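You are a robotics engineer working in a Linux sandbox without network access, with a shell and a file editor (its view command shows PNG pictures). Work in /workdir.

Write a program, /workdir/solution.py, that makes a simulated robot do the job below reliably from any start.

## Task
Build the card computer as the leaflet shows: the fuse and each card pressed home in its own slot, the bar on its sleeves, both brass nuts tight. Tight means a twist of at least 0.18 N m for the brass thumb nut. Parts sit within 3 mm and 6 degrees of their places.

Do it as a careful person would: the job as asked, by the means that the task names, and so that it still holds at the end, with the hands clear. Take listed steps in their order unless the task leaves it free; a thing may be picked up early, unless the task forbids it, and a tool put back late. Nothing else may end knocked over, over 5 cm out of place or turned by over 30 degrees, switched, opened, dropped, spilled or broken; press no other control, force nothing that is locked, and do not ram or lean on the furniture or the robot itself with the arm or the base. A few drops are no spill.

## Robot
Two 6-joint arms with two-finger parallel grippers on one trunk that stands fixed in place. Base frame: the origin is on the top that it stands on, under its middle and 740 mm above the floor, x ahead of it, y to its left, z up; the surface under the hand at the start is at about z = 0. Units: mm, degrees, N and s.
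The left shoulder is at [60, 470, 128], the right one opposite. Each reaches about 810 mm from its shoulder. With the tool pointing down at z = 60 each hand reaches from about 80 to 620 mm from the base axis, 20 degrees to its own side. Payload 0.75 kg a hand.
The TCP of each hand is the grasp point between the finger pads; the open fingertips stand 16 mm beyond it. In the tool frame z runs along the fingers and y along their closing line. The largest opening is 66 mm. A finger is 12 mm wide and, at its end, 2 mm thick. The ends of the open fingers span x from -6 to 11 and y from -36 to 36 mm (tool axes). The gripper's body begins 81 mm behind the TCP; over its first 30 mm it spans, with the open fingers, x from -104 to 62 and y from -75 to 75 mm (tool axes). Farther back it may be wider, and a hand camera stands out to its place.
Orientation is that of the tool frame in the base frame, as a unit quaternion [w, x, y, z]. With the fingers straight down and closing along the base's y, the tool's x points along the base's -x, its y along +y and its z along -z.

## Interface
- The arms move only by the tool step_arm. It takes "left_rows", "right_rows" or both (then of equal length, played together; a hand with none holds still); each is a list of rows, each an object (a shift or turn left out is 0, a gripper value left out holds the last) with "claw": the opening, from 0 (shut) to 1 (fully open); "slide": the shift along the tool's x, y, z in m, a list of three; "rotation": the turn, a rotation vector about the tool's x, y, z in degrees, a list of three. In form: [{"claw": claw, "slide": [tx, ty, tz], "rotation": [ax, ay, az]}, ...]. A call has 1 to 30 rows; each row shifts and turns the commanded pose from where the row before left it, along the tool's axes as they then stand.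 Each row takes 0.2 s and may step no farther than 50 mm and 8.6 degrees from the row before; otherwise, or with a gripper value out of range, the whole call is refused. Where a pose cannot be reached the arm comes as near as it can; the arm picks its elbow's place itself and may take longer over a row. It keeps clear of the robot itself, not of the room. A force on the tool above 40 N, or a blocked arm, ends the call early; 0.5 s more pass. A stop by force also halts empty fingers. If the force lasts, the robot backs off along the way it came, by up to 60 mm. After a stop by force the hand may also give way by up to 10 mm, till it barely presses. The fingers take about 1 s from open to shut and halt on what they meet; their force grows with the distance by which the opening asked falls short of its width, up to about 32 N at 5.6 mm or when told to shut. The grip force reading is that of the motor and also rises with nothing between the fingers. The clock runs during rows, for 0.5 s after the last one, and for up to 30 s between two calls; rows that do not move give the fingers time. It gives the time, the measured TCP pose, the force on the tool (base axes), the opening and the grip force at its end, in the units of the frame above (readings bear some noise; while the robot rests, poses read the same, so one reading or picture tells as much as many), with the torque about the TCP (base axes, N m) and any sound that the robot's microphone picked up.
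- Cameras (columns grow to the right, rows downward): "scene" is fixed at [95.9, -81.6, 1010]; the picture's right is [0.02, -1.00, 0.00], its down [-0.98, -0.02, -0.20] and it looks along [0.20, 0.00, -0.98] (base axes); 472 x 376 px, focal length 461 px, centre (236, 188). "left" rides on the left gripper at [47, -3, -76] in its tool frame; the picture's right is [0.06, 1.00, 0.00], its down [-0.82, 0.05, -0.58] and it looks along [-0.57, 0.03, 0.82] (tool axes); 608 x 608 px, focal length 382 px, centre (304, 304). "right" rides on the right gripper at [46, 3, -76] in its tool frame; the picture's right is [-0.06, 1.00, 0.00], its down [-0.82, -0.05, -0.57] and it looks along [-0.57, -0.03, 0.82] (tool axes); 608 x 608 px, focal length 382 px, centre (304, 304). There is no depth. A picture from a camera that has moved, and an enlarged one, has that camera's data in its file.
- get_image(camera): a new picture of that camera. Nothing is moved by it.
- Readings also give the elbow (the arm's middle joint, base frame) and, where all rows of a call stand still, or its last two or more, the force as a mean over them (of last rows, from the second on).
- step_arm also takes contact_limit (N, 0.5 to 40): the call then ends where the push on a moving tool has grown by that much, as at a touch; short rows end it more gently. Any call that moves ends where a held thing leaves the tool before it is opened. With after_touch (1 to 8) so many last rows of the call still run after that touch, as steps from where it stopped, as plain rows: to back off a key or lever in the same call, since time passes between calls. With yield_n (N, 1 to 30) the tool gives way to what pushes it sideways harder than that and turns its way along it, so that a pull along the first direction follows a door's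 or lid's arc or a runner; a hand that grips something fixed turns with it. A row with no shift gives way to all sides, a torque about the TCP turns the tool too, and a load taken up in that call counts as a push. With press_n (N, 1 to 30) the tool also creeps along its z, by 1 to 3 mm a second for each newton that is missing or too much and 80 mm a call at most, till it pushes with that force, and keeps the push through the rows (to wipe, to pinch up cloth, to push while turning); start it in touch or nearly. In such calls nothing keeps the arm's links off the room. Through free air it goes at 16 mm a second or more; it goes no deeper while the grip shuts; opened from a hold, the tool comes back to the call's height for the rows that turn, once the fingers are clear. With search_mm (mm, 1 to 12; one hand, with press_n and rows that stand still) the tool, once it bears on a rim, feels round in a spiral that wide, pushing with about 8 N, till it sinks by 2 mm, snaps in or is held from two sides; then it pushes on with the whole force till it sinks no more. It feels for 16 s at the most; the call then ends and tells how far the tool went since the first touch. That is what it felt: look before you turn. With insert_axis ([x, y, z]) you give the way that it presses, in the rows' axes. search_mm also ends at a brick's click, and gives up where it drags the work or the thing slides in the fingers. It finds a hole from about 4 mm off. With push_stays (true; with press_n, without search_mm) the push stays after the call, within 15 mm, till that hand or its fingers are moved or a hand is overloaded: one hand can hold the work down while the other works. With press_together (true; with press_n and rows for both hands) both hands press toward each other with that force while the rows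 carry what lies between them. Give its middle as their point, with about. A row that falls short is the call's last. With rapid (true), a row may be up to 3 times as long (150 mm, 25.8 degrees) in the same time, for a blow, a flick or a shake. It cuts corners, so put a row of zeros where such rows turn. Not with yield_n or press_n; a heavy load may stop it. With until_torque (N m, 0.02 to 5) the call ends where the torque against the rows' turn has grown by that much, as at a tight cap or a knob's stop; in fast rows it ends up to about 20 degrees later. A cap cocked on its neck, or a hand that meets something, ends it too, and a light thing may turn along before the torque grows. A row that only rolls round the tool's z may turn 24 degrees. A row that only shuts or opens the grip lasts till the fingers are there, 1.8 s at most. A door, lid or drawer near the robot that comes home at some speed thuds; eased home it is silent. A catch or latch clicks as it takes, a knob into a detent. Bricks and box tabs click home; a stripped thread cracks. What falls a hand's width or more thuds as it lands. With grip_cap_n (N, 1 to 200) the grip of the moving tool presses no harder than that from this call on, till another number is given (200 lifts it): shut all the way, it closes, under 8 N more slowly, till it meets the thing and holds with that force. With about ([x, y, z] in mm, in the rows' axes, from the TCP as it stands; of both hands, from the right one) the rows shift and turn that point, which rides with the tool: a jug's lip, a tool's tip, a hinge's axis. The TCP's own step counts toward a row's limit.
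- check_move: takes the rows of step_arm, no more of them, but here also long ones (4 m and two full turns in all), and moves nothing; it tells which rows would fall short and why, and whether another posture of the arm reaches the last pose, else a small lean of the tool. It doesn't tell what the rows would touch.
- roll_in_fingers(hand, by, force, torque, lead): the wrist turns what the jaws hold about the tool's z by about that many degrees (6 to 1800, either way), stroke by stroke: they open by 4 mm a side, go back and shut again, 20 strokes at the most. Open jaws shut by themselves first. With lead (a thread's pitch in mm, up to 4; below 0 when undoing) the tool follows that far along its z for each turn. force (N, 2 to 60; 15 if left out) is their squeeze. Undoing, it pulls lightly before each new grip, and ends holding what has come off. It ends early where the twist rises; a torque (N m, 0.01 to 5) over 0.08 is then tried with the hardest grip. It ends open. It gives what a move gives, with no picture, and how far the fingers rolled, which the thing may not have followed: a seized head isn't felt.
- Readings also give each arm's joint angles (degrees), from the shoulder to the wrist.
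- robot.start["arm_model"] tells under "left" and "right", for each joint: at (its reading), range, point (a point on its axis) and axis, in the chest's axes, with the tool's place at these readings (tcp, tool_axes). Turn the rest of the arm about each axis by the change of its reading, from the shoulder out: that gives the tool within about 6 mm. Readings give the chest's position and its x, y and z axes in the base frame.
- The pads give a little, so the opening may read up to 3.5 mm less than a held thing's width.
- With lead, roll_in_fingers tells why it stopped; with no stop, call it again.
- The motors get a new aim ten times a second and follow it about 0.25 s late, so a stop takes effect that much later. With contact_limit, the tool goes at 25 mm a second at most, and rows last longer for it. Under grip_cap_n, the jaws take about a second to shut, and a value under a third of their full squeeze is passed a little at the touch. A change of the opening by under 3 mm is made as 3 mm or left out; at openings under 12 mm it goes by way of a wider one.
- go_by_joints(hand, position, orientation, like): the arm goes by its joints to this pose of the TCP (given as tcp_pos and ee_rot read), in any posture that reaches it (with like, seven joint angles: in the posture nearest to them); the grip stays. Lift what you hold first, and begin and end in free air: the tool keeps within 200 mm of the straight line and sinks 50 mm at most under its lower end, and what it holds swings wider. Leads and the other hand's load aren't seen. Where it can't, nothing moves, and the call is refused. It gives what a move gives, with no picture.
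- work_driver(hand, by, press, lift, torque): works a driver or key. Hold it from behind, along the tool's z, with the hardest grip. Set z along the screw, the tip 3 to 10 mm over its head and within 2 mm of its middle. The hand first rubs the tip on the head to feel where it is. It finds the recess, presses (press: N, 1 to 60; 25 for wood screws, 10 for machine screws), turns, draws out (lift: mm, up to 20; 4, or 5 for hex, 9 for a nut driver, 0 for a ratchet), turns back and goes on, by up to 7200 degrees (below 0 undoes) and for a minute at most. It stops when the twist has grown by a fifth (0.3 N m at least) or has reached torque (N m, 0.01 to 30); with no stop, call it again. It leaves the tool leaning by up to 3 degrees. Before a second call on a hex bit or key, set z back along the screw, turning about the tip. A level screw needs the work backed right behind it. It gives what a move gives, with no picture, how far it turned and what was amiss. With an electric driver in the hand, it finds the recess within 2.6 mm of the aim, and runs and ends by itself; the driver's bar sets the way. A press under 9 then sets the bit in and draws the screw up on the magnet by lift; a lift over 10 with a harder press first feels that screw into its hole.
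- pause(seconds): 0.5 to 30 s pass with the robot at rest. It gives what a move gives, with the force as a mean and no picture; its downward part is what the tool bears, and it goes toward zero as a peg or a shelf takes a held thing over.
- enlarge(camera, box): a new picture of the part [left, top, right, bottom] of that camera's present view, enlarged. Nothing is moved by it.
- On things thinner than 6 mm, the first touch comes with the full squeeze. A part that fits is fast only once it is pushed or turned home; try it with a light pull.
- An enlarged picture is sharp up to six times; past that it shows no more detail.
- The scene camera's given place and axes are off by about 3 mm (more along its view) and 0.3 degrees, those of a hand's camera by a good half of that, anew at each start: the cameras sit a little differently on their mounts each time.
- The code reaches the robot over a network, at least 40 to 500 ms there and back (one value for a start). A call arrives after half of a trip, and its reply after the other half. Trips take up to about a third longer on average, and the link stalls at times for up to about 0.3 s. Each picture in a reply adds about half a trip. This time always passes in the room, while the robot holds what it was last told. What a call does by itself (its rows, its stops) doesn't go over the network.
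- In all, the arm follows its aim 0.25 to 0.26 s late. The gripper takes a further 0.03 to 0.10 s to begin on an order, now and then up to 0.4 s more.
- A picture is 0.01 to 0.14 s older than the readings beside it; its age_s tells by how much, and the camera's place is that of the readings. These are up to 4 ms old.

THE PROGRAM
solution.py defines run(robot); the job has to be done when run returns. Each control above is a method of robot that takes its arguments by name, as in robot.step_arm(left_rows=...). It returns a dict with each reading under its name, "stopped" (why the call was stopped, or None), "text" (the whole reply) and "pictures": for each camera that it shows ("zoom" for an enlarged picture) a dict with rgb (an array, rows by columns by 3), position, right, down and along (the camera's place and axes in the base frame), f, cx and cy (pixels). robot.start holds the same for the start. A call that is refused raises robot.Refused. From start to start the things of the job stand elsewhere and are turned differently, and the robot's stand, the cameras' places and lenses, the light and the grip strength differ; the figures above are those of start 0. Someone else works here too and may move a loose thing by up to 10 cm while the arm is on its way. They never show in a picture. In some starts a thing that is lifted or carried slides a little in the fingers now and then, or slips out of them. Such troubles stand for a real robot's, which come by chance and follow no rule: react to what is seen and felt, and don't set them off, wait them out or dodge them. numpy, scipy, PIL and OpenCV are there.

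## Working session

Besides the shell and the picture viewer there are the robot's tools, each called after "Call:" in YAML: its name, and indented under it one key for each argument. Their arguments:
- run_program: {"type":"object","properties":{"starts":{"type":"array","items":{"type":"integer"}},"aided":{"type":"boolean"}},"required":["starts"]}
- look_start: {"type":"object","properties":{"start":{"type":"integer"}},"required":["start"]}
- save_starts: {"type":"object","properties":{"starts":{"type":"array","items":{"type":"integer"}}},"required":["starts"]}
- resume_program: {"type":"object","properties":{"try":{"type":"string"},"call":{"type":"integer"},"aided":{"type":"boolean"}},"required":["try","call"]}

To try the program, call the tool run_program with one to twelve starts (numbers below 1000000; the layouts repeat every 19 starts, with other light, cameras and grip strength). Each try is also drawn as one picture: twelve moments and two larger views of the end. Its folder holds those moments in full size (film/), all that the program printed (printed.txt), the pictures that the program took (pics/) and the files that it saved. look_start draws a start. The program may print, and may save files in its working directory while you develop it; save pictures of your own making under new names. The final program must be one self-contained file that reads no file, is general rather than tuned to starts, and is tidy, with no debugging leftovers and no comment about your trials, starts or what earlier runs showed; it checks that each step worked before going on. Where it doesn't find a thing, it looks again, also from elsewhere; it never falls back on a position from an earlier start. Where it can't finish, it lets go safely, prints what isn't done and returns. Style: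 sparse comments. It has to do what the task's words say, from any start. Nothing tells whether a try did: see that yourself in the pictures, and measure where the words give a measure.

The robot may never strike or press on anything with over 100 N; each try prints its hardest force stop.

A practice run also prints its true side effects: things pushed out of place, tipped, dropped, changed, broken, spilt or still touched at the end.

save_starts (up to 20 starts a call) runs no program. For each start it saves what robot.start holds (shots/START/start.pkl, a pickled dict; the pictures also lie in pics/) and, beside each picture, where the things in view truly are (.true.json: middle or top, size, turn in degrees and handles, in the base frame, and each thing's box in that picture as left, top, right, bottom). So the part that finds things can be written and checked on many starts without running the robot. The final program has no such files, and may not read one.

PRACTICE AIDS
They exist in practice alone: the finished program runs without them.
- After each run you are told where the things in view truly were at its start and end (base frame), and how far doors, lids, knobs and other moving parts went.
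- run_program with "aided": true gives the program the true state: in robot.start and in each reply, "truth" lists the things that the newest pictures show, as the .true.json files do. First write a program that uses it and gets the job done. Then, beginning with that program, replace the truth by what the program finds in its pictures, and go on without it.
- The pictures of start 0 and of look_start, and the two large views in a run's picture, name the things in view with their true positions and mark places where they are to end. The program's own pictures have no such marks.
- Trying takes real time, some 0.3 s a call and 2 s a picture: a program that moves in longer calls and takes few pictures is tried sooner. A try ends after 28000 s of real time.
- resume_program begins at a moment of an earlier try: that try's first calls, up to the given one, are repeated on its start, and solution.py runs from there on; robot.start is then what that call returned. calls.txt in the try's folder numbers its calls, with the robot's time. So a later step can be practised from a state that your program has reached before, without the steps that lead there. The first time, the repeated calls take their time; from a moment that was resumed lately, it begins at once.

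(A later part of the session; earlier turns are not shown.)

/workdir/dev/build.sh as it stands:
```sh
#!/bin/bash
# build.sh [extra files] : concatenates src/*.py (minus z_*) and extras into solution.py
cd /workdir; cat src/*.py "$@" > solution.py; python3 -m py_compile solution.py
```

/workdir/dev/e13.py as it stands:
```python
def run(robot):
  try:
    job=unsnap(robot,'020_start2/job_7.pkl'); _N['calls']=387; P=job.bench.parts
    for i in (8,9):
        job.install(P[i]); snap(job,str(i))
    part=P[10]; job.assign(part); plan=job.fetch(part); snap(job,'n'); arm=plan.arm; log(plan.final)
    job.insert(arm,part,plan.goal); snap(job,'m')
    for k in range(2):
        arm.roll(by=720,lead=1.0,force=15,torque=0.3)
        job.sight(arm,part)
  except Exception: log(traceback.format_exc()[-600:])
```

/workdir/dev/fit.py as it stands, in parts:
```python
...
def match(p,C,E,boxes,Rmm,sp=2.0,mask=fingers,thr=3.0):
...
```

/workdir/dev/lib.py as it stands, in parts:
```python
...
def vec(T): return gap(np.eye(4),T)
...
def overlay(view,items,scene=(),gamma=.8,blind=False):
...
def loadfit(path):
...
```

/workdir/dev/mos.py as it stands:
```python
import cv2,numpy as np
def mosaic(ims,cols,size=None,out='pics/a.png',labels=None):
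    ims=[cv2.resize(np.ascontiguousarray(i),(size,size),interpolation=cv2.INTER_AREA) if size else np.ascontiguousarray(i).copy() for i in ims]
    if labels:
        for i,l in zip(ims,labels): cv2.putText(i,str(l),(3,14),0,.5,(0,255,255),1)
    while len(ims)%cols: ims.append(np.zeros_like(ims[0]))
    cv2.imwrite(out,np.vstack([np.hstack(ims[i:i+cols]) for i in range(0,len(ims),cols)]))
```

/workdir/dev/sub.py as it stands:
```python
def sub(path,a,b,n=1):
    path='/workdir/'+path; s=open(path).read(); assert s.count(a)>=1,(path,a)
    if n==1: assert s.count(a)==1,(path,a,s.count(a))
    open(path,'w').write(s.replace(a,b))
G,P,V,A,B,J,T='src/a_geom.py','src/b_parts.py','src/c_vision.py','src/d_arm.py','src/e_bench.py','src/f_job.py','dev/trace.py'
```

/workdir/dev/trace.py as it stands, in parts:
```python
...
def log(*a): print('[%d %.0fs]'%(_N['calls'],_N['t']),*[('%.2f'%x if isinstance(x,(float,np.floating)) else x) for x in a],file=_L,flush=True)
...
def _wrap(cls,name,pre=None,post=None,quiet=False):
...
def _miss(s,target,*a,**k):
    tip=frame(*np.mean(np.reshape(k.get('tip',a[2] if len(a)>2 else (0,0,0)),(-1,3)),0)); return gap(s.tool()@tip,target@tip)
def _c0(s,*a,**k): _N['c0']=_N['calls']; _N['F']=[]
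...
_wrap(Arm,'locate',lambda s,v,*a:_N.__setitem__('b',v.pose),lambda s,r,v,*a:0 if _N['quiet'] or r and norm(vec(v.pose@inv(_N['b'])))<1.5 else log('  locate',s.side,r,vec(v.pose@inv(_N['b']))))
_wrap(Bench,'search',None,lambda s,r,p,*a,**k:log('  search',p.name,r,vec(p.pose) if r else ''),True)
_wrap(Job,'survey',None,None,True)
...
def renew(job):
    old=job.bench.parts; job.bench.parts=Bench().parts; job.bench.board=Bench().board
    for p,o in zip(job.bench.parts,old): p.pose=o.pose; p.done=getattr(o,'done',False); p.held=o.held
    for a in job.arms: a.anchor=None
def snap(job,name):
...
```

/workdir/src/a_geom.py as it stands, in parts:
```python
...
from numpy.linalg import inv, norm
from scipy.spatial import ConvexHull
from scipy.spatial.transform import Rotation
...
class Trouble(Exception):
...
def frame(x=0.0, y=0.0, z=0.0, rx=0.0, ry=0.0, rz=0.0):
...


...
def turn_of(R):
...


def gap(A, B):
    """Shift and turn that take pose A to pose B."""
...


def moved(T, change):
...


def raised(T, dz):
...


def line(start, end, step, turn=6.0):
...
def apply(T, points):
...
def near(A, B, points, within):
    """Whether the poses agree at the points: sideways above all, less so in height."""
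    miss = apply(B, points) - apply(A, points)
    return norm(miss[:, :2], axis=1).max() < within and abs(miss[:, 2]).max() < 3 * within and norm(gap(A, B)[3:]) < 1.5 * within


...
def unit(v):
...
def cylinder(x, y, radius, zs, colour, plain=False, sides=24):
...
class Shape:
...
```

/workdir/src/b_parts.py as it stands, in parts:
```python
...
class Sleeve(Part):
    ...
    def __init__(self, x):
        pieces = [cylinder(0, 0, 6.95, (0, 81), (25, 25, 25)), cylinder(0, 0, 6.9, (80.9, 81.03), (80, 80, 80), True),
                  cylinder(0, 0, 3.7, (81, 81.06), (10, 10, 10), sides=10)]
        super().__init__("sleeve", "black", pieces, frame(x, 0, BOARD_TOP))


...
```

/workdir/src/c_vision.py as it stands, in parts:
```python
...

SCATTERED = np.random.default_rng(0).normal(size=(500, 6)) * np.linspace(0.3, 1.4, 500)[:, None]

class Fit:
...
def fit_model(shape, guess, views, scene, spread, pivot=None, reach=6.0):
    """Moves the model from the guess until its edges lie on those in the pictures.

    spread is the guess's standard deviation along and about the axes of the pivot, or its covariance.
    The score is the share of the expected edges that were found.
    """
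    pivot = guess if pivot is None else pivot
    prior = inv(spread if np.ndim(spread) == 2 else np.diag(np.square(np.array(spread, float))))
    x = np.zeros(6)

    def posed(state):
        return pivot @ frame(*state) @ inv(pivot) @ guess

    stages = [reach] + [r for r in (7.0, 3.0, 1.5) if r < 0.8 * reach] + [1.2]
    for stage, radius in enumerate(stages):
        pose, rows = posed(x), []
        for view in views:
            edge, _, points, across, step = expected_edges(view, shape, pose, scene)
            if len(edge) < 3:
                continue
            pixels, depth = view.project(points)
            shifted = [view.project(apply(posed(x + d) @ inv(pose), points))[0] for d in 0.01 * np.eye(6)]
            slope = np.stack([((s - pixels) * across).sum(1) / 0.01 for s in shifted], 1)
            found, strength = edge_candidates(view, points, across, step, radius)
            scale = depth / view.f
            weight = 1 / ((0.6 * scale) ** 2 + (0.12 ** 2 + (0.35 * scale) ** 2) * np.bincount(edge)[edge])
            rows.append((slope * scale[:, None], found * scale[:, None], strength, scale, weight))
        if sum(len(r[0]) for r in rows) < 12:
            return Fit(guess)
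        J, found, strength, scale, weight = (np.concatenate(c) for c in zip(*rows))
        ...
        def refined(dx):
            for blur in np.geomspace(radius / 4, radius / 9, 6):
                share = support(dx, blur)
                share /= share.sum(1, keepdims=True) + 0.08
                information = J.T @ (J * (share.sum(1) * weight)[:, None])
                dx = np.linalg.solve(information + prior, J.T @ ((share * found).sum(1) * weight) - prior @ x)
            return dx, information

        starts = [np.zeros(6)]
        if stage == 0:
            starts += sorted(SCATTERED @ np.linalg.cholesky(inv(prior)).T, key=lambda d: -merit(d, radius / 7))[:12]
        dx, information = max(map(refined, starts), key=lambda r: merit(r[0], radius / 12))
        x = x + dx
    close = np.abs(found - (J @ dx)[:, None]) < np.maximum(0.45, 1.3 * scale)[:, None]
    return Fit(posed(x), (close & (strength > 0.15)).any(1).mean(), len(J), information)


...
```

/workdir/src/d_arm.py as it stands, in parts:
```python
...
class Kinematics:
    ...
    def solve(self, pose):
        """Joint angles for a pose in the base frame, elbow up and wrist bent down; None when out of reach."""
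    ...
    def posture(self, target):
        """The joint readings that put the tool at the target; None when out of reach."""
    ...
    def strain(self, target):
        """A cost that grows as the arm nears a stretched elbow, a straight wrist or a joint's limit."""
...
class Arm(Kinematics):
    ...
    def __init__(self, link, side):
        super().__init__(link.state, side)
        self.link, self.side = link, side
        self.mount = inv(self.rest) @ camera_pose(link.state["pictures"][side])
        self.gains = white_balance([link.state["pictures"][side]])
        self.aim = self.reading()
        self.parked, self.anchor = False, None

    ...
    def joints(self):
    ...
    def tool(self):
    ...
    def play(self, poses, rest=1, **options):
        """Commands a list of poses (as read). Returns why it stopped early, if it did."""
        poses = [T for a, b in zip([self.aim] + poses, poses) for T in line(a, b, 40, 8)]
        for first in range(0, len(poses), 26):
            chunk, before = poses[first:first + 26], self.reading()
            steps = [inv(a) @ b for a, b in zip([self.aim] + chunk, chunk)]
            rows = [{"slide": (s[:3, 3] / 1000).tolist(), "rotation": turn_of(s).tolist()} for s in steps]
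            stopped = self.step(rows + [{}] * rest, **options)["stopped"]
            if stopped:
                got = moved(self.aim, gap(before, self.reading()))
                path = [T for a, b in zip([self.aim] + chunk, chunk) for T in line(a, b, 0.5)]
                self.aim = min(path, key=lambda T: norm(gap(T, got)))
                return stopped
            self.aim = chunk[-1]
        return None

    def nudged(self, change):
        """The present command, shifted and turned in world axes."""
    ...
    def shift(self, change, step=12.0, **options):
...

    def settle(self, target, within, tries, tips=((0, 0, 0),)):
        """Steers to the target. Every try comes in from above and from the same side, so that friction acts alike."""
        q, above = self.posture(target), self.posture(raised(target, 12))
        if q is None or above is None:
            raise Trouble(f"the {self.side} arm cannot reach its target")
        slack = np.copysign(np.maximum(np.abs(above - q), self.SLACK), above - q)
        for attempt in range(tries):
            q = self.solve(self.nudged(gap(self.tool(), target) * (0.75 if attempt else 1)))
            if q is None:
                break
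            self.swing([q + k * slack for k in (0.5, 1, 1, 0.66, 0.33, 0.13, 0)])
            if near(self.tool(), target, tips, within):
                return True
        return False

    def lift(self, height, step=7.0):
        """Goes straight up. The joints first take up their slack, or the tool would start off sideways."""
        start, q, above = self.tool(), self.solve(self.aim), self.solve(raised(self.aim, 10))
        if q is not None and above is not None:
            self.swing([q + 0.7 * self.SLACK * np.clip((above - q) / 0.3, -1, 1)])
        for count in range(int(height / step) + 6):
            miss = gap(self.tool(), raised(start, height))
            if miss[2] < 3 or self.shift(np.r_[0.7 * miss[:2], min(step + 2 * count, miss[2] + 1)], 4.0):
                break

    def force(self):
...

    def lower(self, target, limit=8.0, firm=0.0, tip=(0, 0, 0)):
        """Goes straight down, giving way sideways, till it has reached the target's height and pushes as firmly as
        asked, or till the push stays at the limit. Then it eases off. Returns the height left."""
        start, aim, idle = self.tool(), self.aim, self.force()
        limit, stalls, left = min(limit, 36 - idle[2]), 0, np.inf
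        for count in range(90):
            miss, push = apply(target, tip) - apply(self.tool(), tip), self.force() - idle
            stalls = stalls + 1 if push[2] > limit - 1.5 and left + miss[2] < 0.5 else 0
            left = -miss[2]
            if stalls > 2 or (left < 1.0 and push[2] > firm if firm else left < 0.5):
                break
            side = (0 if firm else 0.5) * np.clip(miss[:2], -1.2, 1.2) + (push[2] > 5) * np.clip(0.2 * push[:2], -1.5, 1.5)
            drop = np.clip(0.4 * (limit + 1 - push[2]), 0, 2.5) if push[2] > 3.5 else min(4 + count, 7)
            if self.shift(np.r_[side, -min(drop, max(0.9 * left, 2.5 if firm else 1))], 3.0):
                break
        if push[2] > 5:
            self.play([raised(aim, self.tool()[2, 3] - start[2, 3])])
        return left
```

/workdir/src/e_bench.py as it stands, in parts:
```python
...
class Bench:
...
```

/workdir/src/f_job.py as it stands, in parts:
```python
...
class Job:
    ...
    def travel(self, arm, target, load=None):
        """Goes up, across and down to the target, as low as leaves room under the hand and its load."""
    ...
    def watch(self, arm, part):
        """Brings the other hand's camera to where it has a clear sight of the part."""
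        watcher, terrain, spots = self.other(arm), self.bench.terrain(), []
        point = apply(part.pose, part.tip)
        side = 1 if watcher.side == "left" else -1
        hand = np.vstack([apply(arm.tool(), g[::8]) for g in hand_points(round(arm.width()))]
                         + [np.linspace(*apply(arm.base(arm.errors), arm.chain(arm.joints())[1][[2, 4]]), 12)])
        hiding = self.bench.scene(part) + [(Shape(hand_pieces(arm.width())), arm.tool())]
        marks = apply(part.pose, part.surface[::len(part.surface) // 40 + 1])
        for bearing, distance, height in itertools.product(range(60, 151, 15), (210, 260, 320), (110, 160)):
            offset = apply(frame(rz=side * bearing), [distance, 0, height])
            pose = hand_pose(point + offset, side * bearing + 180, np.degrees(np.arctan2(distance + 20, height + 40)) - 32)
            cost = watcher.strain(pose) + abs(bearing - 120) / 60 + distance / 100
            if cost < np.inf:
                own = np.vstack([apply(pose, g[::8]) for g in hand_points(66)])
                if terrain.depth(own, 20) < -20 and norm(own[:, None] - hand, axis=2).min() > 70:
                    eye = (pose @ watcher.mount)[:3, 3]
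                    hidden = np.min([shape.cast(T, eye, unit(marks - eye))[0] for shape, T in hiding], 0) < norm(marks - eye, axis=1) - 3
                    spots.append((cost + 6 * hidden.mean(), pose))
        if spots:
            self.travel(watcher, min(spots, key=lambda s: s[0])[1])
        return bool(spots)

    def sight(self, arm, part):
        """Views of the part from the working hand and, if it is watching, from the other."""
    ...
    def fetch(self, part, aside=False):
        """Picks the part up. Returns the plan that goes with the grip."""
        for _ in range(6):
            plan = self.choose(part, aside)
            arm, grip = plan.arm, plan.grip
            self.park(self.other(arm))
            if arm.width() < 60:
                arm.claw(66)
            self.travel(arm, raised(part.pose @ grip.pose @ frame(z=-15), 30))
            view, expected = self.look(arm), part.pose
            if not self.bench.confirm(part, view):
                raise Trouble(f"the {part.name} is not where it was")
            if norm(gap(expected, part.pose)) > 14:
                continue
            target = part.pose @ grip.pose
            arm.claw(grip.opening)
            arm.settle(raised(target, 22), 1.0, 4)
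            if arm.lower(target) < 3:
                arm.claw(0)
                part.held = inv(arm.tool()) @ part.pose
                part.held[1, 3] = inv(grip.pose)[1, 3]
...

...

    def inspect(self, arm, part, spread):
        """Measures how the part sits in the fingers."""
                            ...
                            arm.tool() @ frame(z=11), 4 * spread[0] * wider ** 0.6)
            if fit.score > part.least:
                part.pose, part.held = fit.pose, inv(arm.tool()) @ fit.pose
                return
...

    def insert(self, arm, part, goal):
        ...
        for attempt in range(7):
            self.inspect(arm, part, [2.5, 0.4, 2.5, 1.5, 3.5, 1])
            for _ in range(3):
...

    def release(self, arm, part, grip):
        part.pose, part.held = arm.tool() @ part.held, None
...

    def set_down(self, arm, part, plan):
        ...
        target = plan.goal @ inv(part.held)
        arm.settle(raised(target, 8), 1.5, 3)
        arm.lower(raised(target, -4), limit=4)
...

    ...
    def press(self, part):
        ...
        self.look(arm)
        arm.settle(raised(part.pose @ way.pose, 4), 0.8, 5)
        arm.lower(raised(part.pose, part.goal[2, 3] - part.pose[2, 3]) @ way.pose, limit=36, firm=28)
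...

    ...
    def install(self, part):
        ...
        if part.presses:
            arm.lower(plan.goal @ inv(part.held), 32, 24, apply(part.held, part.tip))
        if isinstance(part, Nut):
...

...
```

View /workdir/runs/021_start2/f010.jpg

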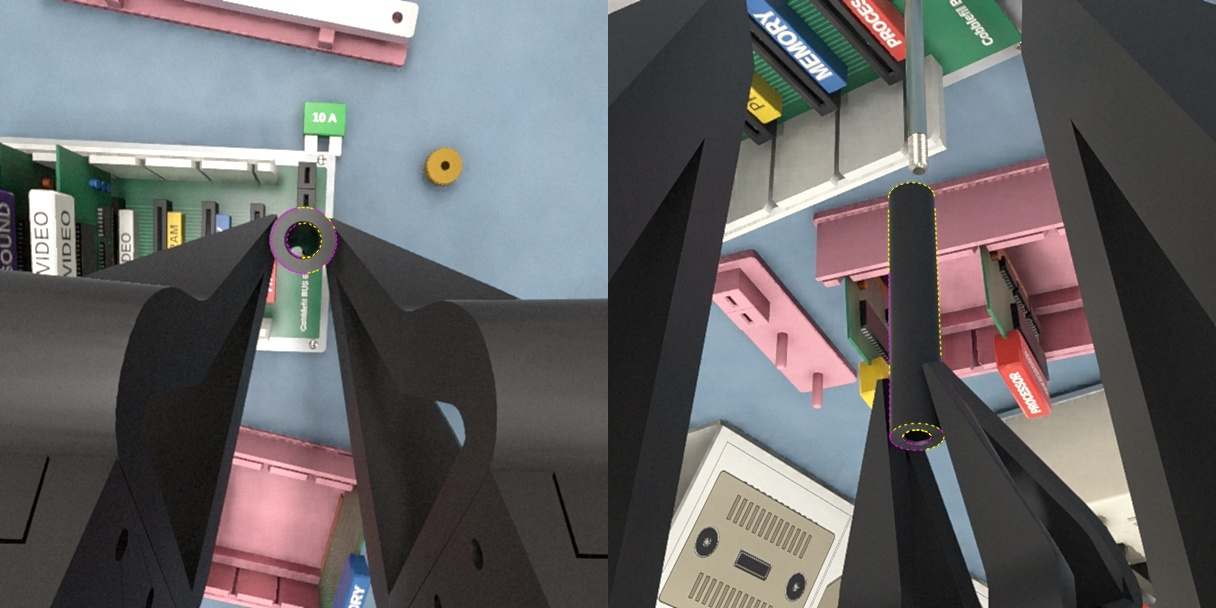

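```bash
cd /workdir/dev; cat > t14.py <<'E'
from lib import *
b=Bench(); ims=[]
for n in sys.argv[1:]:
    V,shape,guess,scene,spread,pivot,reach,pose=loadfit(n); 
    for v in V:
        f=fit_model(b.board,np.eye(4),[v],scene[1:],[3,3,3,1,1,1],frame(*pose[:3,3]),2.5)
        C=inv(f.information+np.diag(1/np.square([3,3,3,1,1,1.]))); R=v.pose[:3,:3]
        d=apply(f.pose,pose[:3,3])-pose[:3,3]
        print(n,'%.2f'%f.score,f.count,'shift cam',d@R,'rot',turn_of(f.pose),'sd cam',np.sqrt(np.diag(R.T@C[:3,:3]@R)),np.sqrt(np.diag(C))[3:])
        ims.append(overlay(v,[(b.board,np.eye(4))],scene[1:]+[(shape,pose)]))
        g=fit_model(shape,guess,[v],scene,spread,pivot,reach); print('    alone %.2f'%g.score,g.count,vec(g.pose)[:3],g.pose[:2,2]*57.3)
cv2.imwrite('/workdir/pics/a.png',np.hstack(ims[:2]))
E
python3 t14.py 021_start2/f010 020_start2/f011 020_start2/f014
```

```text
021_start2/f010 0.83 267 shift cam [0.   0.55 0.58] rot [-0.35 -0.06 -0.06] sd cam [0.32 0.33 0.36] [0.17 0.19 0.07]
    alone 0.53 74 [-107.93    0.14  120.14] [-0.82 -0.86]
021_start2/f010 0.89 364 shift cam [ 0.1  -0.49  0.53] rot [ 0.26 -0.3  -0.01] sd cam [0.42 0.37 0.82] [0.21 0.16 0.16]
    alone 0.69 120 [-107.42    2.79  116.04] [-1.14 -2.08]
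020_start2/f011 0.80 317 shift cam [0.33 0.09 0.18] rot [0.05 0.12 0.06] sd cam [0.24 0.38 0.41] [0.19 0.11 0.07]
    alone 0.71 51 [113.42  -3.05 113.94] [-0.85  1.77]
020_start2/f011 0.61 105 shift cam [ 0.58 -0.01 -1.4 ] rot [-0.11  0.25 -0.23] sd cam [0.78 0.59 1.78] [0.41 0.24 0.37]
    alone 0.74 101 [112.16  -0.62 111.87] [0.33 0.2 ]
020_start2/f014 0.80 289 shift cam [ 0.11  0.01 -0.34] rot [ 0.03 -0.03  0.04] sd cam [0.24 0.39 0.4 ] [0.21 0.11 0.07]
    alone 0.91 53 [111.46  -0.18 113.11] [ 0.26 -0.37]
020_start2/f014 0.62 106 shift cam [ 0.46 -0.2  -0.94] rot [-0.09  0.23 -0.13] sd cam [0.77 0.58 1.74] [0.41 0.24 0.36]
    alone 0.75 102 [111.78  -0.54 111.14] [0.32 0.54]
```

View /workdir/pics/a.png

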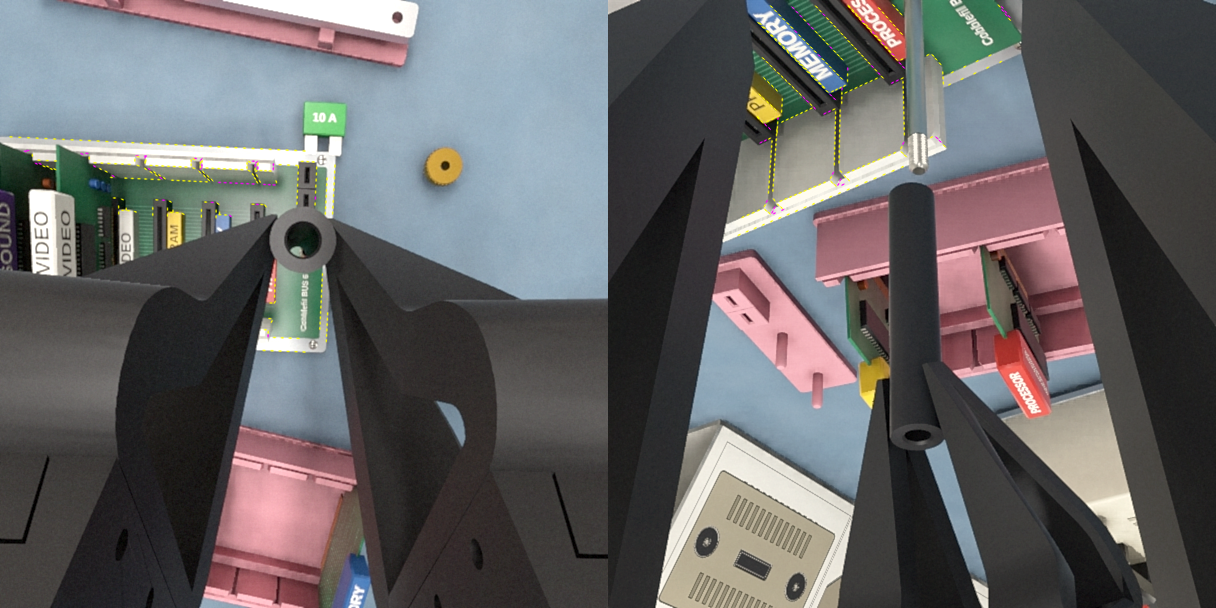

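```bash
cd /workdir/dev; python3 - <<'E'
from lib import *
D=[loadfit(n) for n in ('021_start2/f010','020_start2/f011','020_start2/f014','020_start2/f015','020_start2/f008')]
def mk(r,b,h): return Shape([cylinder(0,0,r,(0,h),(25,25,25)),cylinder(0,0,r-.05,(h-.1,h+.03),(80,80,80),True),cylinder(0,0,b,(h,h+.06),(10,10,10),sides=10)])
for r,b,h in [(6.95,3.7,81),(6.8,3.7,81),(6.7,3.7,81),(6.6,3.7,81),(6.5,3.7,81),(6.7,3.5,81),(6.7,3.3,81),(6.7,3.9,81),(6.7,3.6,80.5),(6.7,3.6,81.5)]:
    sh=mk(r,b,h); o=[]
    for V,shape,guess,scene,spread,pivot,reach,pose in D:
        o.append('/'.join('%.2f'%fit_model(sh,guess,vs,scene,spread,pivot,reach).score for vs in [[v] for v in V]+([V] if len(V)>1 else [])))
    print(r,b,h,*o)
E
```

```text
6.95 3.7 81 0.53/0.69/0.55 0.95/0.74/0.88 0.93/0.75/0.80 0.71/0.77/0.75 0.97
6.8 3.7 81 0.47/0.85/0.55 0.95/0.87/0.83 0.94/0.81/0.78 0.74/0.79/0.86 0.97
6.7 3.7 81 0.50/0.87/0.62 0.95/0.88/0.80 0.92/0.86/0.78 0.74/0.88/0.89 0.97
6.6 3.7 81 0.50/0.88/0.64 0.95/0.88/0.78 0.91/0.86/0.75 0.74/0.91/0.88 0.97
6.5 3.7 81 0.49/0.88/0.67 0.95/0.88/0.76 0.90/0.86/0.75 0.74/0.91/0.87 0.95
6.7 3.5 81 0.51/0.91/0.67 0.94/0.90/0.79 0.90/0.87/0.76 0.71/0.90/0.88 0.97
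6.7 3.3 81 0.45/0.92/0.71 0.92/0.93/0.79 0.84/0.90/0.76 0.62/0.90/0.86 0.97
6.7 3.9 81 0.47/0.87/0.61 0.95/0.88/0.81 0.89/0.85/0.77 0.74/0.86/0.89 0.97
6.7 3.6 80.5 0.49/0.89/0.65 0.95/0.88/0.80 0.92/0.87/0.77 0.74/0.88/0.89 0.97
6.7 3.6 81.5 0.49/0.88/0.64 0.95/0.90/0.80 0.93/0.87/0.76 0.74/0.87/0.88 0.97
```

```bash
cd /workdir/dev; python3 - <<'E'
from sub import *
sub(P,'''[cylinder(0, 0, 6.95, (0, 81), (25, 25, 25)), cylinder(0, 0, 6.9, (80.9, 81.03), (80, 80, 80), True),
                  cylinder(0, 0, 3.7, (81, 81.06)''','''[cylinder(0, 0, 6.7, (0, 81), (25, 25, 25)), cylinder(0, 0, 6.65, (80.9, 81.03), (80, 80, 80), True),
                  cylinder(0, 0, 3.5, (81, 81.06)''')
sub(V,'normal(size=(500, 6))','normal(size=(500, 10))')
sub(V,'''    The score is the share of the expected edges that were found.
''','''    Two views may each be shifted a little to agree. The score is the share of the expected edges that were found.
''')
sub(V,'''    prior = inv(spread if np.ndim(spread) == 2 else np.diag(np.square(np.array(spread, float))))
    x = np.zeros(6)

    def posed(state):
        return pivot @ frame(*state) @ inv(pivot) @ guess
''','''    spread = spread if np.ndim(spread) == 2 else np.diag(np.square(np.array(spread, float)))
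    prior = inv(block_diag(spread, np.eye(2 * len(views)) * (0.3 if len(views) > 1 else 1e-6)))
    x = np.zeros(len(prior))

    def posed(state, k=None):
        pose = pivot @ frame(*state[:6]) @ inv(pivot) @ guess
        return pose if k is None else moved(pose, views[k].pose[:3, :2] @ state[6 + 2 * k:8 + 2 * k])
''')
sub(V,'''        pose, rows = posed(x), []
        for view in views:
''','''        rows = []
        for k, view in enumerate(views):
            pose = posed(x, k)
''')
sub(V,'posed(x + d) @ inv(pose), points))[0] for d in 0.01 * np.eye(6)]','posed(x + d, k) @ inv(pose), points))[0] for d in 0.01 * np.eye(len(x))]')
sub(V,'starts = [np.zeros(6)]','starts = [np.zeros(len(x))]')
sub(V,'sorted(SCATTERED @ np','sorted(SCATTERED[:, :len(x)] @ np')
sub(V,'len(J), information)','len(J), information[:6, :6])')
sub(G,'from scipy.spatial import ConvexHull','from scipy.linalg import block_diag\nfrom scipy.spatial import ConvexHull')
sub(J,'''            cost = watcher.strain(pose) + abs(bearing - 120) / 60 + distance / 100
''','''            cost = watcher.strain(pose) + abs(bearing - 120) / 60 + distance / 100 - 1.5 * abs(unit(offset) @ arm.tool()[:3, 1])
''')
sub(J,'''            if fit.score > part.least:
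                part.pose, part.held''','''            if fit.score > part.least - 0.1:
                part.pose, part.held''')
E
python3 - <<'E'
from lib import *
sh=Sleeve(0).shape
for n in ['021_start2/f010']+['020_start2/f%03d'%i for i in (2,3,4,5,6,7,9,10,11,12,13,14,15)]:
    V,shape,guess,scene,spread,pivot,reach,pose=loadfit(n); t=time.time()
    f=fit_model(sh if len(shape.points)==48 or len(shape.points)>100 and n[:3]=='021' else shape,guess,V,scene,spread,pivot,reach); print(n,len(V),'%.2f'%f.score,f.count,gap(pose,f.pose),'%.2fs'%(time.time()-t))
E
cd ..; dev/build.sh dev/trace.py dev/e13.py
```

```text
021_start2/f010 2 0.66 195 [ 0.24 -0.43  0.31 -0.12 -0.17 -0.11] 0.06s
020_start2/f002 2 0.75 161 [-0.1   0.03  0.21  0.    0.05  0.01] 0.07s
020_start2/f003 1 0.86 74 [ 0. -0.  0. -0. -0. -0.] 0.04s
020_start2/f004 2 0.90 246 [ 0.52 -0.03 -0.27  0.11 -0.38 -0.17] 0.08s
020_start2/f005 2 0.81 231 [ 0.45  0.05 -0.03  0.02 -0.29 -0.12] 0.06s
020_start2/f006 2 0.82 234 [ 0.35 -0.07 -0.27  0.04 -0.16 -0.06] 0.06s
020_start2/f007 2 0.76 181 [ 0.39 -0.28  0.07 -0.04 -0.28 -0.27] 0.08s
020_start2/f009 2 0.81 209 [ 0.02 -0.29  2.2  -0.27 -0.06  0.13] 0.06s
020_start2/f010 2 0.85 210 [ 0.14 -0.37  2.05 -0.25  0.02 -0.04] 0.05s
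020_start2/f011 2 0.86 210 [-0.06 -0.44  2.06 -0.25 -0.    0.05] 0.05s
020_start2/f012 2 0.83 209 [ 0.09 -0.72  0.67  0.03  0.15  0.07] 0.06s
020_start2/f013 2 0.78 210 [ 0.15 -0.61  0.92 -0.22  0.17 -0.05] 0.05s
020_start2/f014 2 0.78 210 [-0.05 -0.63  0.72 -0.21  0.23 -0.03] 0.05s
020_start2/f015 2 0.89 142 [ 0.16  0.22 -0.28  0.22 -0.15  0.  ] 0.05s
```

Call:
resume_program:
  try: "020_start2"
  call: 387

```text
start 2: the program ran to its end; ended at 753 s after 55 calls; force stops 0; side effects: cc sleeve is still touched; picture: runs/022_start2/film.png
truly, at the start (base frame, mm): holding bar middle [286.0, -262.0, 18.0], turned -98.0 degrees; spacer sleeve middle [436.0, 133.0, 46.0], turned 79.0 degrees; spacer sleeve middle [427.0, 88.0, 46.0], turned 79.0 degrees; processor card middle [289.0, 90.0, 44.0], turned -102.0 degrees; memory card middle [195.0, 110.0, 44.0], turned -102.0 degrees; program card middle [352.0, 78.0, 44.0], turned -102.0 degrees; video card middle [226.0, 103.0, 44.0], turned -102.0 degrees; sound card middle [320.0, 84.0, 44.0], turned -102.0 degrees; serial card middle [258.0, 97.0, 44.0], turned -102.0 degrees; green blade fuse middle [217.0, -183.0, 4.0], turned 0.0 degrees; brass thumb nut middle [134.0, -161.0, 7.0], turned 100.0 degrees; brass thumb nut middle [161.0, -51.0, 7.0], turned -51.0 degrees; black thumb nut middle [335.0, 371.0, 79.0], turned -90.0 degrees; burnt regulator module middle [290.0, 462.0, 29.0], turned -90.0 degrees; red scrap tray middle [405.0, 483.0, 14.0], turned -90.0 degrees; pink bar rest middle [286.0, -262.0, 7.0], turned -98.0 degrees
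truly, at the end (base frame, mm): holding bar middle [286.0, -262.0, 18.0], turned -98.0 degrees; spacer sleeve middle [227.0, -93.0, 152.0], turned -68.0 degrees; spacer sleeve middle [452.0, -98.0, 50.0], turned 130.0 degrees; processor card middle [288.0, 89.0, 44.0], turned -102.0 degrees; memory card middle [194.0, 109.0, 44.0], turned -102.0 degrees; program card middle [351.0, 76.0, 44.0], turned -102.0 degrees; video card middle [356.0, -97.0, 52.0], turned -90.0 degrees; sound card middle [388.0, -97.0, 52.0], turned -90.0 degrees; serial card middle [420.0, -97.0, 52.0], turned -90.0 degrees; green blade fuse middle [217.0, -183.0, 4.0], turned 0.0 degrees; brass thumb nut middle [134.0, -161.0, 7.0], turned 100.0 degrees; brass thumb nut middle [161.0, -51.0, 7.0], turned -51.0 degrees; pink card holder middle [274.0, 92.0, 18.0], turned -102.0 degrees; pink bar rest middle [286.0, -262.0, 7.0], turned -98.0 degrees; pink peg holder middle [423.0, 84.0, 13.0], turned -101.0 degrees; black thumb nut middle [335.0, 255.0, 79.0], turned -90.0 degrees
```

```bash
cd /workdir; cat dev/last.sh; dev/last.sh 18 200
```

```text
#!/bin/bash
# last.sh [from-line] : log of the newest run
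cat $(ls -dt /workdir/runs/* | head -1)/log.txt | grep -v '  search' | tail -n +${1:-1} | cut -c1-${2:-260} | sed 's/  */ /g'
[409 688s] INSERT sleeve
[413 705s] travel miss [-3.4 0.7 18.5]
[414 710s] watch True [-215.3 -178.4 272.1]
[417 710s] fit f010 0.68 194 moved [ 0.7 1. -3.5 0.3 -0.5 0.1] at [-108. 2.7 112.2 2.1 2.3 -134.9]
[421 721s] settle True 4 [-0.2 0.1 -1.7 0.1 0. 0. ]
[424 721s] fit f011 0.74 193 moved [ 0.3 -0.4 0.7 0.2 -0.3 0. ] at [-111.4 -0.6 115. 0.4 0.1 -135. ]
[430 736s] settle False 6 [-1.2 -1.6 -0.2 -0.2 -0. -0.1]
[433 736s] fit f012 0.71 191 moved [ 0.2 -2.1 0.1 -1.7 -0.2 0. ] at [-110.7 -0.7 113. -0.5 -1.7 -134.8]
[439 752s] settle True 6 [ 0.2 -0.2 -0.1 -0. 0.1 0.3]
[442 752s] fit f013 0.43 195 moved [ 2.5 -0. 0.1 0.9 -2. -0. ] at [-109.8 0.1 112.8 3. 0.2 -135.3]
[442 752s] fit f014 0.48 199 moved [-4.5 4.5 3.7 4.4 4.1 0.1] at [-116.8 4.6 116.3 -2.6 7.2 -135. ]
[442 752s] TROUBLE in insert the sleeve doesn't show in the hand
[442 752s] 1450, in run
 job.install(P[i]); snap(job,str(i))
 ~~~~~~~~~~~^^^^^^
 File "solution.py", line 1344, in install
 self.insert(arm, part, plan.goal)
 ~~~~~~~~~~~^^^^^^^^^^^^^^^^^^^^^^
 File "solution.py", line 1397, in w
 try: r=g(self,*a,**k)
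 ~^^^^^^^^^^^^^
 File "solution.py", line 1281, in insert
 self.inspect(arm, part, [1, 0.4, 1, 0.7, 1, 0.7])
 ~~~~~~~~~~~~^^^^^^^^^^^^^^^^^^^^^^^^^^^^^^^^^^^^^
 File "solution.py", line 1269, in inspect
 raise Trouble(f"the {part.name} doesn't show in the hand")
<run_path>.Trouble: the sleeve doesn't show in the hand
```

```bash
cd /workdir/runs/022_start2; python3 - <<'E'
import cv2,numpy as np
cv2.imwrite('/workdir/pics/a.png',np.vstack([cv2.imread('f%03d.jpg'%i)[80:480] for i in (11,12,13)]))
E
awk '$1>=417' joints.txt | cut -d' ' -f1-18,22-24 | tail -17
```

```text
418 1 0 67.494 23.325 65.394 19.001 61.079 154.93 67.59 24.298 65.131 17.852 61.418 155.151 1.5 -2.7 2.3 -112.87 9.152 204.069
419 1 0 67.503 24.156 66.053 19.04 60.425 154.852 67.537 24.544 66.035 17.796 60.497 155.044 -1.6 4.3 -0.6 -111.742 9.101 196.776
420 1 0 67.55 24.851 65.952 19.076 60.479 154.957 67.431 25.127 65.95 18.02 60.453 155.047 0.2 0.8 1.6 -110.829 8.191 191.699
421 1 0 67.674 25.137 65.86 18.957 60.596 155.053 67.568 25.459 65.615 17.918 60.688 155.166 1.3 -1.5 3.6 -111.691 7.199 190.245
425 1 0 67.55 24.939 66.738 19.463 60.042 154.629 67.508 25.512 66.622 18.102 60.053 154.875 2.1 -4.1 2.8 -111.641 8.22 184.001
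426 1 0 67.509 24.765 66.62 19.673 60.108 154.594 67.39 25.507 66.401 18.748 60.17 154.795 2.6 -6.0 6.6 -112.28 7.498 185.847
427 1 0 67.544 24.587 66.653 19.403 60.095 154.603 67.534 25.533 66.779 18.208 59.926 154.484 3.5 -4.5 1.9 -112.23 8.091 183.038
428 1 0 67.482 24.388 66.44 19.519 60.215 154.878 67.59 25.137 66.655 17.981 59.941 155.196 1.6 -3.4 2.1 -112.242 8.217 187.654
429 1 0 67.371 24.493 66.301 19.81 60.386 154.617 67.316 25.192 66.344 19.001 60.504 154.596 0.8 0.3 1.4 -112.887 8.487 189.065
430 1 0 67.459 24.531 66.407 19.362 60.098 154.741 67.309 25.216 66.419 18.299 60.352 154.916 -0.5 1.6 -1.3 -110.644 9.079 188.065
434 1 0 67.748 25.655 64.137 18.41 62.528 155.825 67.18 27.406 64.583 16.346 61.994 156.027 7.7 -8.1 3.0 -103.397 8.562 174.722
435 1 0 68.066 25.027 63.59 19.239 63.275 155.734 67.161 27.25 63.737 17.384 63.528 155.449 7.5 -7.0 1.8 -107.416 9.385 180.347
436 1 0 68.402 24.459 63.738 19.348 62.824 155.89 68.4 26.616 64.193 18.126 62.906 155.672 3.8 -6.5 1.2 -121.395 5.107 185.067
437 1 0 67.783 24.3 63.611 18.909 62.862 155.88 67.753 26.353 64.422 17.851 62.315 155.763 3.5 -9.6 1.8 -113.809 6.547 186.866
438 1 0 67.656 24.339 63.315 18.648 63.343 155.869 67.755 26.412 63.296 17.35 63.584 156.248 3.2 -9.2 3.5 -113.066 7.261 191.733
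439 1 0 67.521 24.303 63.939 18.821 62.876 155.385 67.585 26.337 64.156 17.626 62.826 155.355 2.2 -5.3 0.7 -112.029 7.924 187.981
```

View /workdir/pics/a.png

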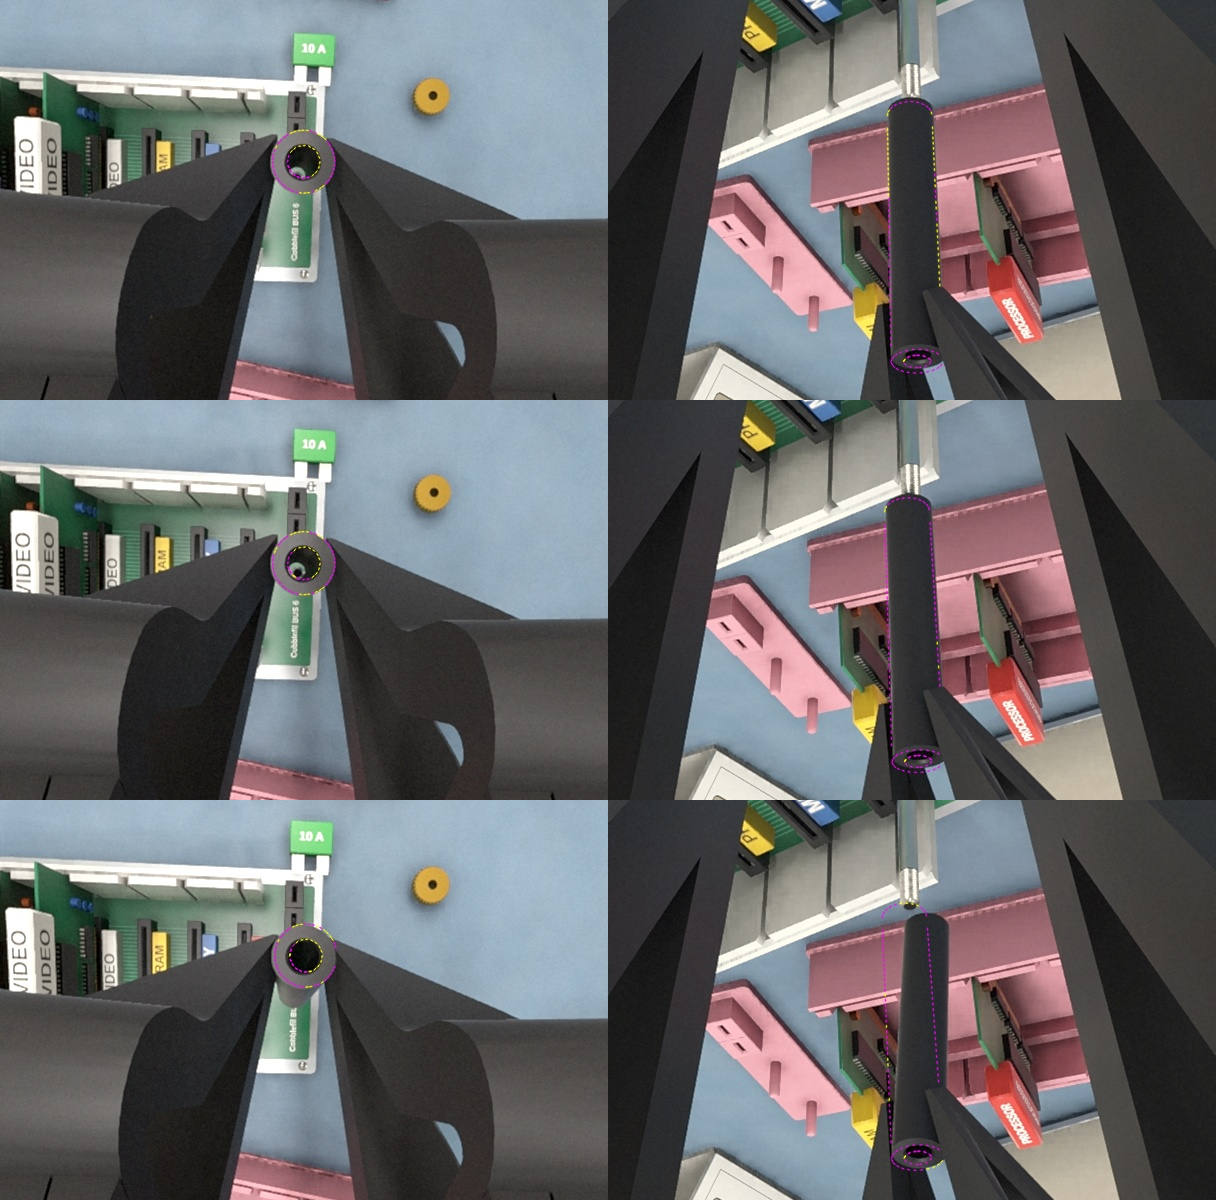

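```bash
cd /workdir/dev; cat > k4.py <<'E'
import numpy as np,re,sys,glob
np.set_printoptions(precision=1,suppress=True,linewidth=200)
for run in sys.argv[1:]:
    J={int(r[0]):r for r in np.loadtxt(f'/workdir/runs/{run}/joints.txt')}
    last=None
    for l in open(f'/workdir/runs/{run}/log.txt'):
        m=re.match(r'\[(\d+) \d+s\]\s+lower (\d+) \[(.*?)\]',l)
        if m:
            e,n=int(m[1]),int(m[2]); miss=np.array(m[3].split(),float)
            rows=[J[k] for k in range(e-n,e+1) if k in J]
            if len(rows)==6 and abs(miss[2])<1.5 and abs(rows[0][-1]-rows[-1][-1])>18:
                P=np.array([r[-3:] for r in rows]); P-=P[-1]+miss[:3]
                print(run,'LR'[1-int(rows[0][1])],'x',P[:,0],'y',P[:,1],'z',P[:,2])
E
python3 k4.py 019_start2 020_start2 021_start2 022_start2
```

```text
019_start2 R x [-0.8 -0.6 -1.  -0.8 -1.1 -1.1] y [-0.1  0.2 -0.2  0.3 -0.4 -0.3] z [22.3 17.4 12.5  6.5  0.5 -0.3]
019_start2 R x [ 0.2 -0.   0.  -0.5 -0.8 -0.9] y [0.5 0.5 0.7 0.2 0.  0.1] z [22.8 18.8 13.2  8.8  4.6 -0.2]
019_start2 R x [-0.  -0.2 -0.5 -0.8 -0.5 -0.4] y [ 0.5  0.5 -0.2 -0.4  0.   0.4] z [22.  17.3 11.5  5.8  0.8  0.3]
019_start2 R x [-0.2 -0.1 -0.1 -0.2 -0.6 -0.6] y [ 0.6  0.4  0.8  0.3 -0.3 -0.4] z [22.  16.5 12.5  7.1  1.4 -0.4]
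019_start2 R x [ 0.3 -0.1 -0.3 -0.   0.4 -0.4] y [ 0.8  0.5 -0.3  0.6  0.6 -0.2] z [23.4 17.4 12.1  7.5  3.9 -0.2]
020_start2 R x [ 0.1 -0.5 -1.2 -1.1 -0.9 -0.8] y [ 0.1  1.  -0.5  0.3 -0.3  0.3] z [19.5 18.4 12.   7.1  2.5  0. ]
020_start2 R x [-0.5 -0.4 -1.  -0.6 -0.4 -0.5] y [-0.3  0.6 -0.3  0.4  0.4 -0.2] z [22.4 18.7 12.4  6.5  1.8 -0.3]
021_start2 L x [-0.   0.2 -0.4 -0.3 -0.1 -0.4] y [-0.6 -1.  -0.1 -0.4 -0.9 -0.3] z [21.8 19.  14.2  8.9  2.  -0.1]
022_start2 L x [-0.4 -0.4 -0.2 -0.4  0.1 -0.3] y [ 0.3  0.3 -0.8 -0.8 -1.2  0. ] z [18.5 16.2 13.5  8.1  2.1 -1.4]
```

```bash
cd /workdir/dev; python3 - <<'E'
from sub import *
s=open('/workdir/'+A).read()
a=s.index('    def settle('); b=s.index('    def lift(')
s=s[:a]+'''    def settle(self, target, within, tries, tips=((0, 0, 0),)):
        """Steers to the target. Every try comes in from above and from the same side, so that friction acts alike."""
        q, above = self.posture(target), self.posture(raised(target, 12))
        if q is None or above is None:
            raise Trouble(f"the {self.side} arm cannot reach its target")
        before = self.side_of_slack
        way = np.where(np.abs(above - q) > 0.3, np.sign(above - q), [1, -1, -1, 1, 1, 1] if before is None else before)
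        slack = way * np.maximum(np.abs(above - q), self.SLACK)
        for attempt in range(tries):
            wary = 8 * (attempt == 0 and not np.array_equal(way, before))
            q = self.solve(self.nudged(gap(self.tool(), raised(target, wary)) * (0.8 if attempt else 1)))
            if q is None:
                break
            self.swing([q + k * slack for k in (0.5, 1, 1, 0.66, 0.33, 0.13, 0)])
            self.side_of_slack = way
            if near(self.tool(), target, tips, within):
                return True
        return False

'''+s[b:]
a=s.index('    def lower(')
s=s[:a]+'''    def lower(self, target, limit=8.0, firm=0.0, tips=((0, 0, 0),), entry=np.inf):
        """Goes straight down, slowly at the entry's height and giving way sideways, till it has reached the target's height
        and pushes as firmly as asked, or till the push stays at the limit. Then it eases off. Returns the height left."""
        start, aim, idle = self.tool(), self.aim, self.force()
        limit, stalls, left = min(limit, 36 - idle[2]), 0, np.inf
        for count in range(90):
            misses, push = apply(target, tips) - apply(self.tool(), tips), self.force() - idle
            miss = misses.mean(0)
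            stalls = stalls + 1 if push[2] > limit - 1.5 and left + miss[2] < 0.5 else 0
            left = -miss[2]
            if stalls > 2 or (left < 1.0 and push[2] > firm if firm else left < 0.5):
                break
            side = (0 if firm else 0.65) * np.clip(miss[:2], -1.5, 1.5) + (push[2] > 5) * np.clip(0.2 * push[:2], -1.5, 1.5)
            turn = (0 if firm else 0.4) * np.clip(gap(self.tool(), target)[3:], -1, 1)
            drop = np.clip(0.4 * (limit + 1 - push[2]), 0, 2.5) if push[2] > 3.5 else min(4 + count, 7)
            if left > entry - 3:
                astray = norm(misses[:, :2], axis=1).max() > 0.8 and left > entry
                drop = min(drop, np.clip((left - entry) / 2, 0.8, 4) if astray else max(3, left - entry - 3))
            change = np.r_[side, -min(drop, max(0.9 * left, 2.5 if firm else 1)), turn]
            change[:3] -= np.cross(np.radians(turn), self.tool()[:3, :3] @ np.mean(tips, axis=0))
            if self.shift(change, 3.0):
                break
        if push[2] > 5:
            self.play([raised(aim, self.tool()[2, 3] - start[2, 3])])
        return left
'''
open('/workdir/'+A,'w').write(s)
sub(A,'self.parked, self.anchor = False, None','self.parked, self.anchor, self.side_of_slack = False, None, None')
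sub(A,'''        poses = [T for a, b in zip([self.aim] + poses, poses) for T in line(a, b, 40, 8)]
''','''        self.side_of_slack = None
        poses = [T for a, b in zip([self.aim] + poses, poses) for T in line(a, b, 40, 8)]
''')
sub(G,'abs(miss[:, 2]).max() < 3 * within and norm(gap(A, B)[3:]) < 1.5 * within','abs(miss[:, 2]).max() < 4 * within and norm(gap(A, B)[3:]) < 0.8 * within')
s=open('/workdir/'+J).read()
a=s.index('    def inspect('); b=s.index('    def release(')
s=s[:a]+'''    def inspect(self, arm, part, doubt=1.0):
        """Measures how the part sits in the fingers, where it may have slid or swung."""
        part.pose = arm.tool() @ part.held
        views, pads, best = self.sight(arm, part), arm.tool() @ frame(z=11), Fit(None)
        for swing, slide in [(0, 0)] + list(itertools.product((0, -6, 6, -13, 13, -22, 22), (0, 6))):
            guess = raised(pads @ frame(ry=swing) @ frame(z=-11) @ part.held, -slide)
            spread = [2.5 * doubt, 0.4, 2.5 * doubt, 1.5 * doubt, 3.5 * doubt, 1]
            fit = fit_model(part.shape, guess, views, self.bench.scene(part), spread, pads, 10 * doubt)
            best, doubt = max(best, fit, key=lambda f: f.score), 1.0
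            if best.score > part.least:
                break
        if best.score < part.least - 0.12:
            raise Trouble(f"the {part.name} doesn't show in the hand")
        part.pose, part.held = best.pose, inv(arm.tool()) @ best.pose

    def insert(self, arm, part, goal):
        """Brings the held part over its place and leads it in as far as a light push takes it."""
        self.travel(arm, raised(goal, part.entry + 30) @ inv(part.held), part)
        part.pose = arm.tool() @ part.held
        self.watch(arm, part)
        ready = raised(goal, part.entry + 11)
        for attempt in range(8):
            self.inspect(arm, part)
            for _ in range(3):
                arm.settle(ready @ inv(part.held), 1.0, 5, apply(part.held, part.tips))
                self.inspect(arm, part, 0.4)
                if near(part.pose, ready, part.tips, 1.6):
                    break
            left = arm.lower(goal @ inv(part.held), part.feel + attempt, 0, apply(part.held, part.tips), part.entry)
            if left < part.catch:
                return
            arm.lift(part.entry + 16 - left)
        raise Trouble(f"the {part.name} doesn't go in")

'''+s[b:]
open('/workdir/'+J,'w').write(s)
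sub(J,'self.inspect(arm, part, [2.5, 0.4, 2.5, 1.5, 3.5, 1])','self.inspect(arm, part)')
sub(J,'32, 24, apply(part.held, part.tip))','32, 24, apply(part.held, part.tips))')
sub(J,'arm.settle(raised(target, 22), 1.0, 4)','arm.settle(raised(target, 22), 1.3, 4)')
sub(J,'arm.settle(raised(target, 8), 1.5, 3)','arm.settle(raised(target, 12), 2.0, 3)')
sub(J,'arm.settle(raised(part.pose @ way.pose, 4), 0.8, 5)','arm.settle(raised(part.pose @ way.pose, 9), 1.0, 5)\n        arm.lower(raised(part.pose @ way.pose, 1))')
sub(T,"k.get('tip',a[2]","k.get('tips',a[2]")
sub(T,"for a in job.arms: a.anchor=None","for a in job.arms: a.anchor=a.side_of_slack=None")
sub(T,"_wrap(Bench,'search',","_wrap(Bench,'confirm',lambda s,p,*a:_N.__setitem__('p',p.pose),lambda s,r,p,v:(log('  confirm',r,'moved',gap(_N['p'],p.pose),'at',vec(p.pose)),cv2.imwrite('c%03d.jpg'%_N['calls'],overlay(v,p.shape,p.pose,s.scene(p)))),True)\n_wrap(Bench,'search',")
E
cd ..; dev/build.sh dev/trace.py dev/e13.py
```

```text
(no output)
```

Call:
resume_program:
  try: "020_start2"
  call: 387

```text
start 2: the program ran to its end; ended at 766 s after 67 calls; force stops 0; side effects: none; picture: runs/023_start2/film.png
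truly, at the start (base frame, mm): holding bar middle [286.0, -262.0, 18.0], turned -98.0 degrees; spacer sleeve middle [436.0, 133.0, 46.0], turned 79.0 degrees; spacer sleeve middle [427.0, 88.0, 46.0], turned 79.0 degrees; processor card middle [289.0, 90.0, 44.0], turned -102.0 degrees; memory card middle [195.0, 110.0, 44.0], turned -102.0 degrees; program card middle [352.0, 78.0, 44.0], turned -102.0 degrees; video card middle [226.0, 103.0, 44.0], turned -102.0 degrees; sound card middle [320.0, 84.0, 44.0], turned -102.0 degrees; serial card middle [258.0, 97.0, 44.0], turned -102.0 degrees; green blade fuse middle [217.0, -183.0, 4.0], turned 0.0 degrees; brass thumb nut middle [134.0, -161.0, 7.0], turned 100.0 degrees; brass thumb nut middle [161.0, -51.0, 7.0], turned -51.0 degrees; black thumb nut middle [335.0, 371.0, 79.0], turned -90.0 degrees; burnt regulator module middle [290.0, 462.0, 29.0], turned -90.0 degrees; red scrap tray middle [405.0, 483.0, 14.0], turned -90.0 degrees; pink bar rest middle [286.0, -262.0, 7.0], turned -98.0 degrees
truly, at the end (base frame, mm): holding bar middle [286.0, -262.0, 18.0], turned -98.0 degrees; spacer sleeve middle [227.0, -97.0, 50.0], turned -62.0 degrees; spacer sleeve middle [452.0, -98.0, 50.0], turned 130.0 degrees; processor card middle [288.0, 89.0, 44.0], turned -102.0 degrees; memory card middle [194.0, 109.0, 44.0], turned -102.0 degrees; program card middle [351.0, 76.0, 44.0], turned -102.0 degrees; video card middle [356.0, -97.0, 52.0], turned -90.0 degrees; sound card middle [388.0, -97.0, 52.0], turned -90.0 degrees; serial card middle [420.0, -97.0, 52.0], turned -90.0 degrees; green blade fuse middle [217.0, -183.0, 4.0], turned 0.0 degrees; brass thumb nut middle [134.0, -161.0, 7.0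], turned 100.0 degrees; brass thumb nut middle [161.0, -51.0, 7.0], turned -51.0 degrees; pink bar rest middle [286.0, -262.0, 7.0], turned -98.0 degrees; pink card holder middle [274.0, 92.0, 18.0], turned -102.0 degrees; pink peg holder middle [423.0, 83.0, 13.0], turned -101.0 degrees; black thumb nut middle [335.0, 255.0, 79.0], turned -90.0 degrees
```

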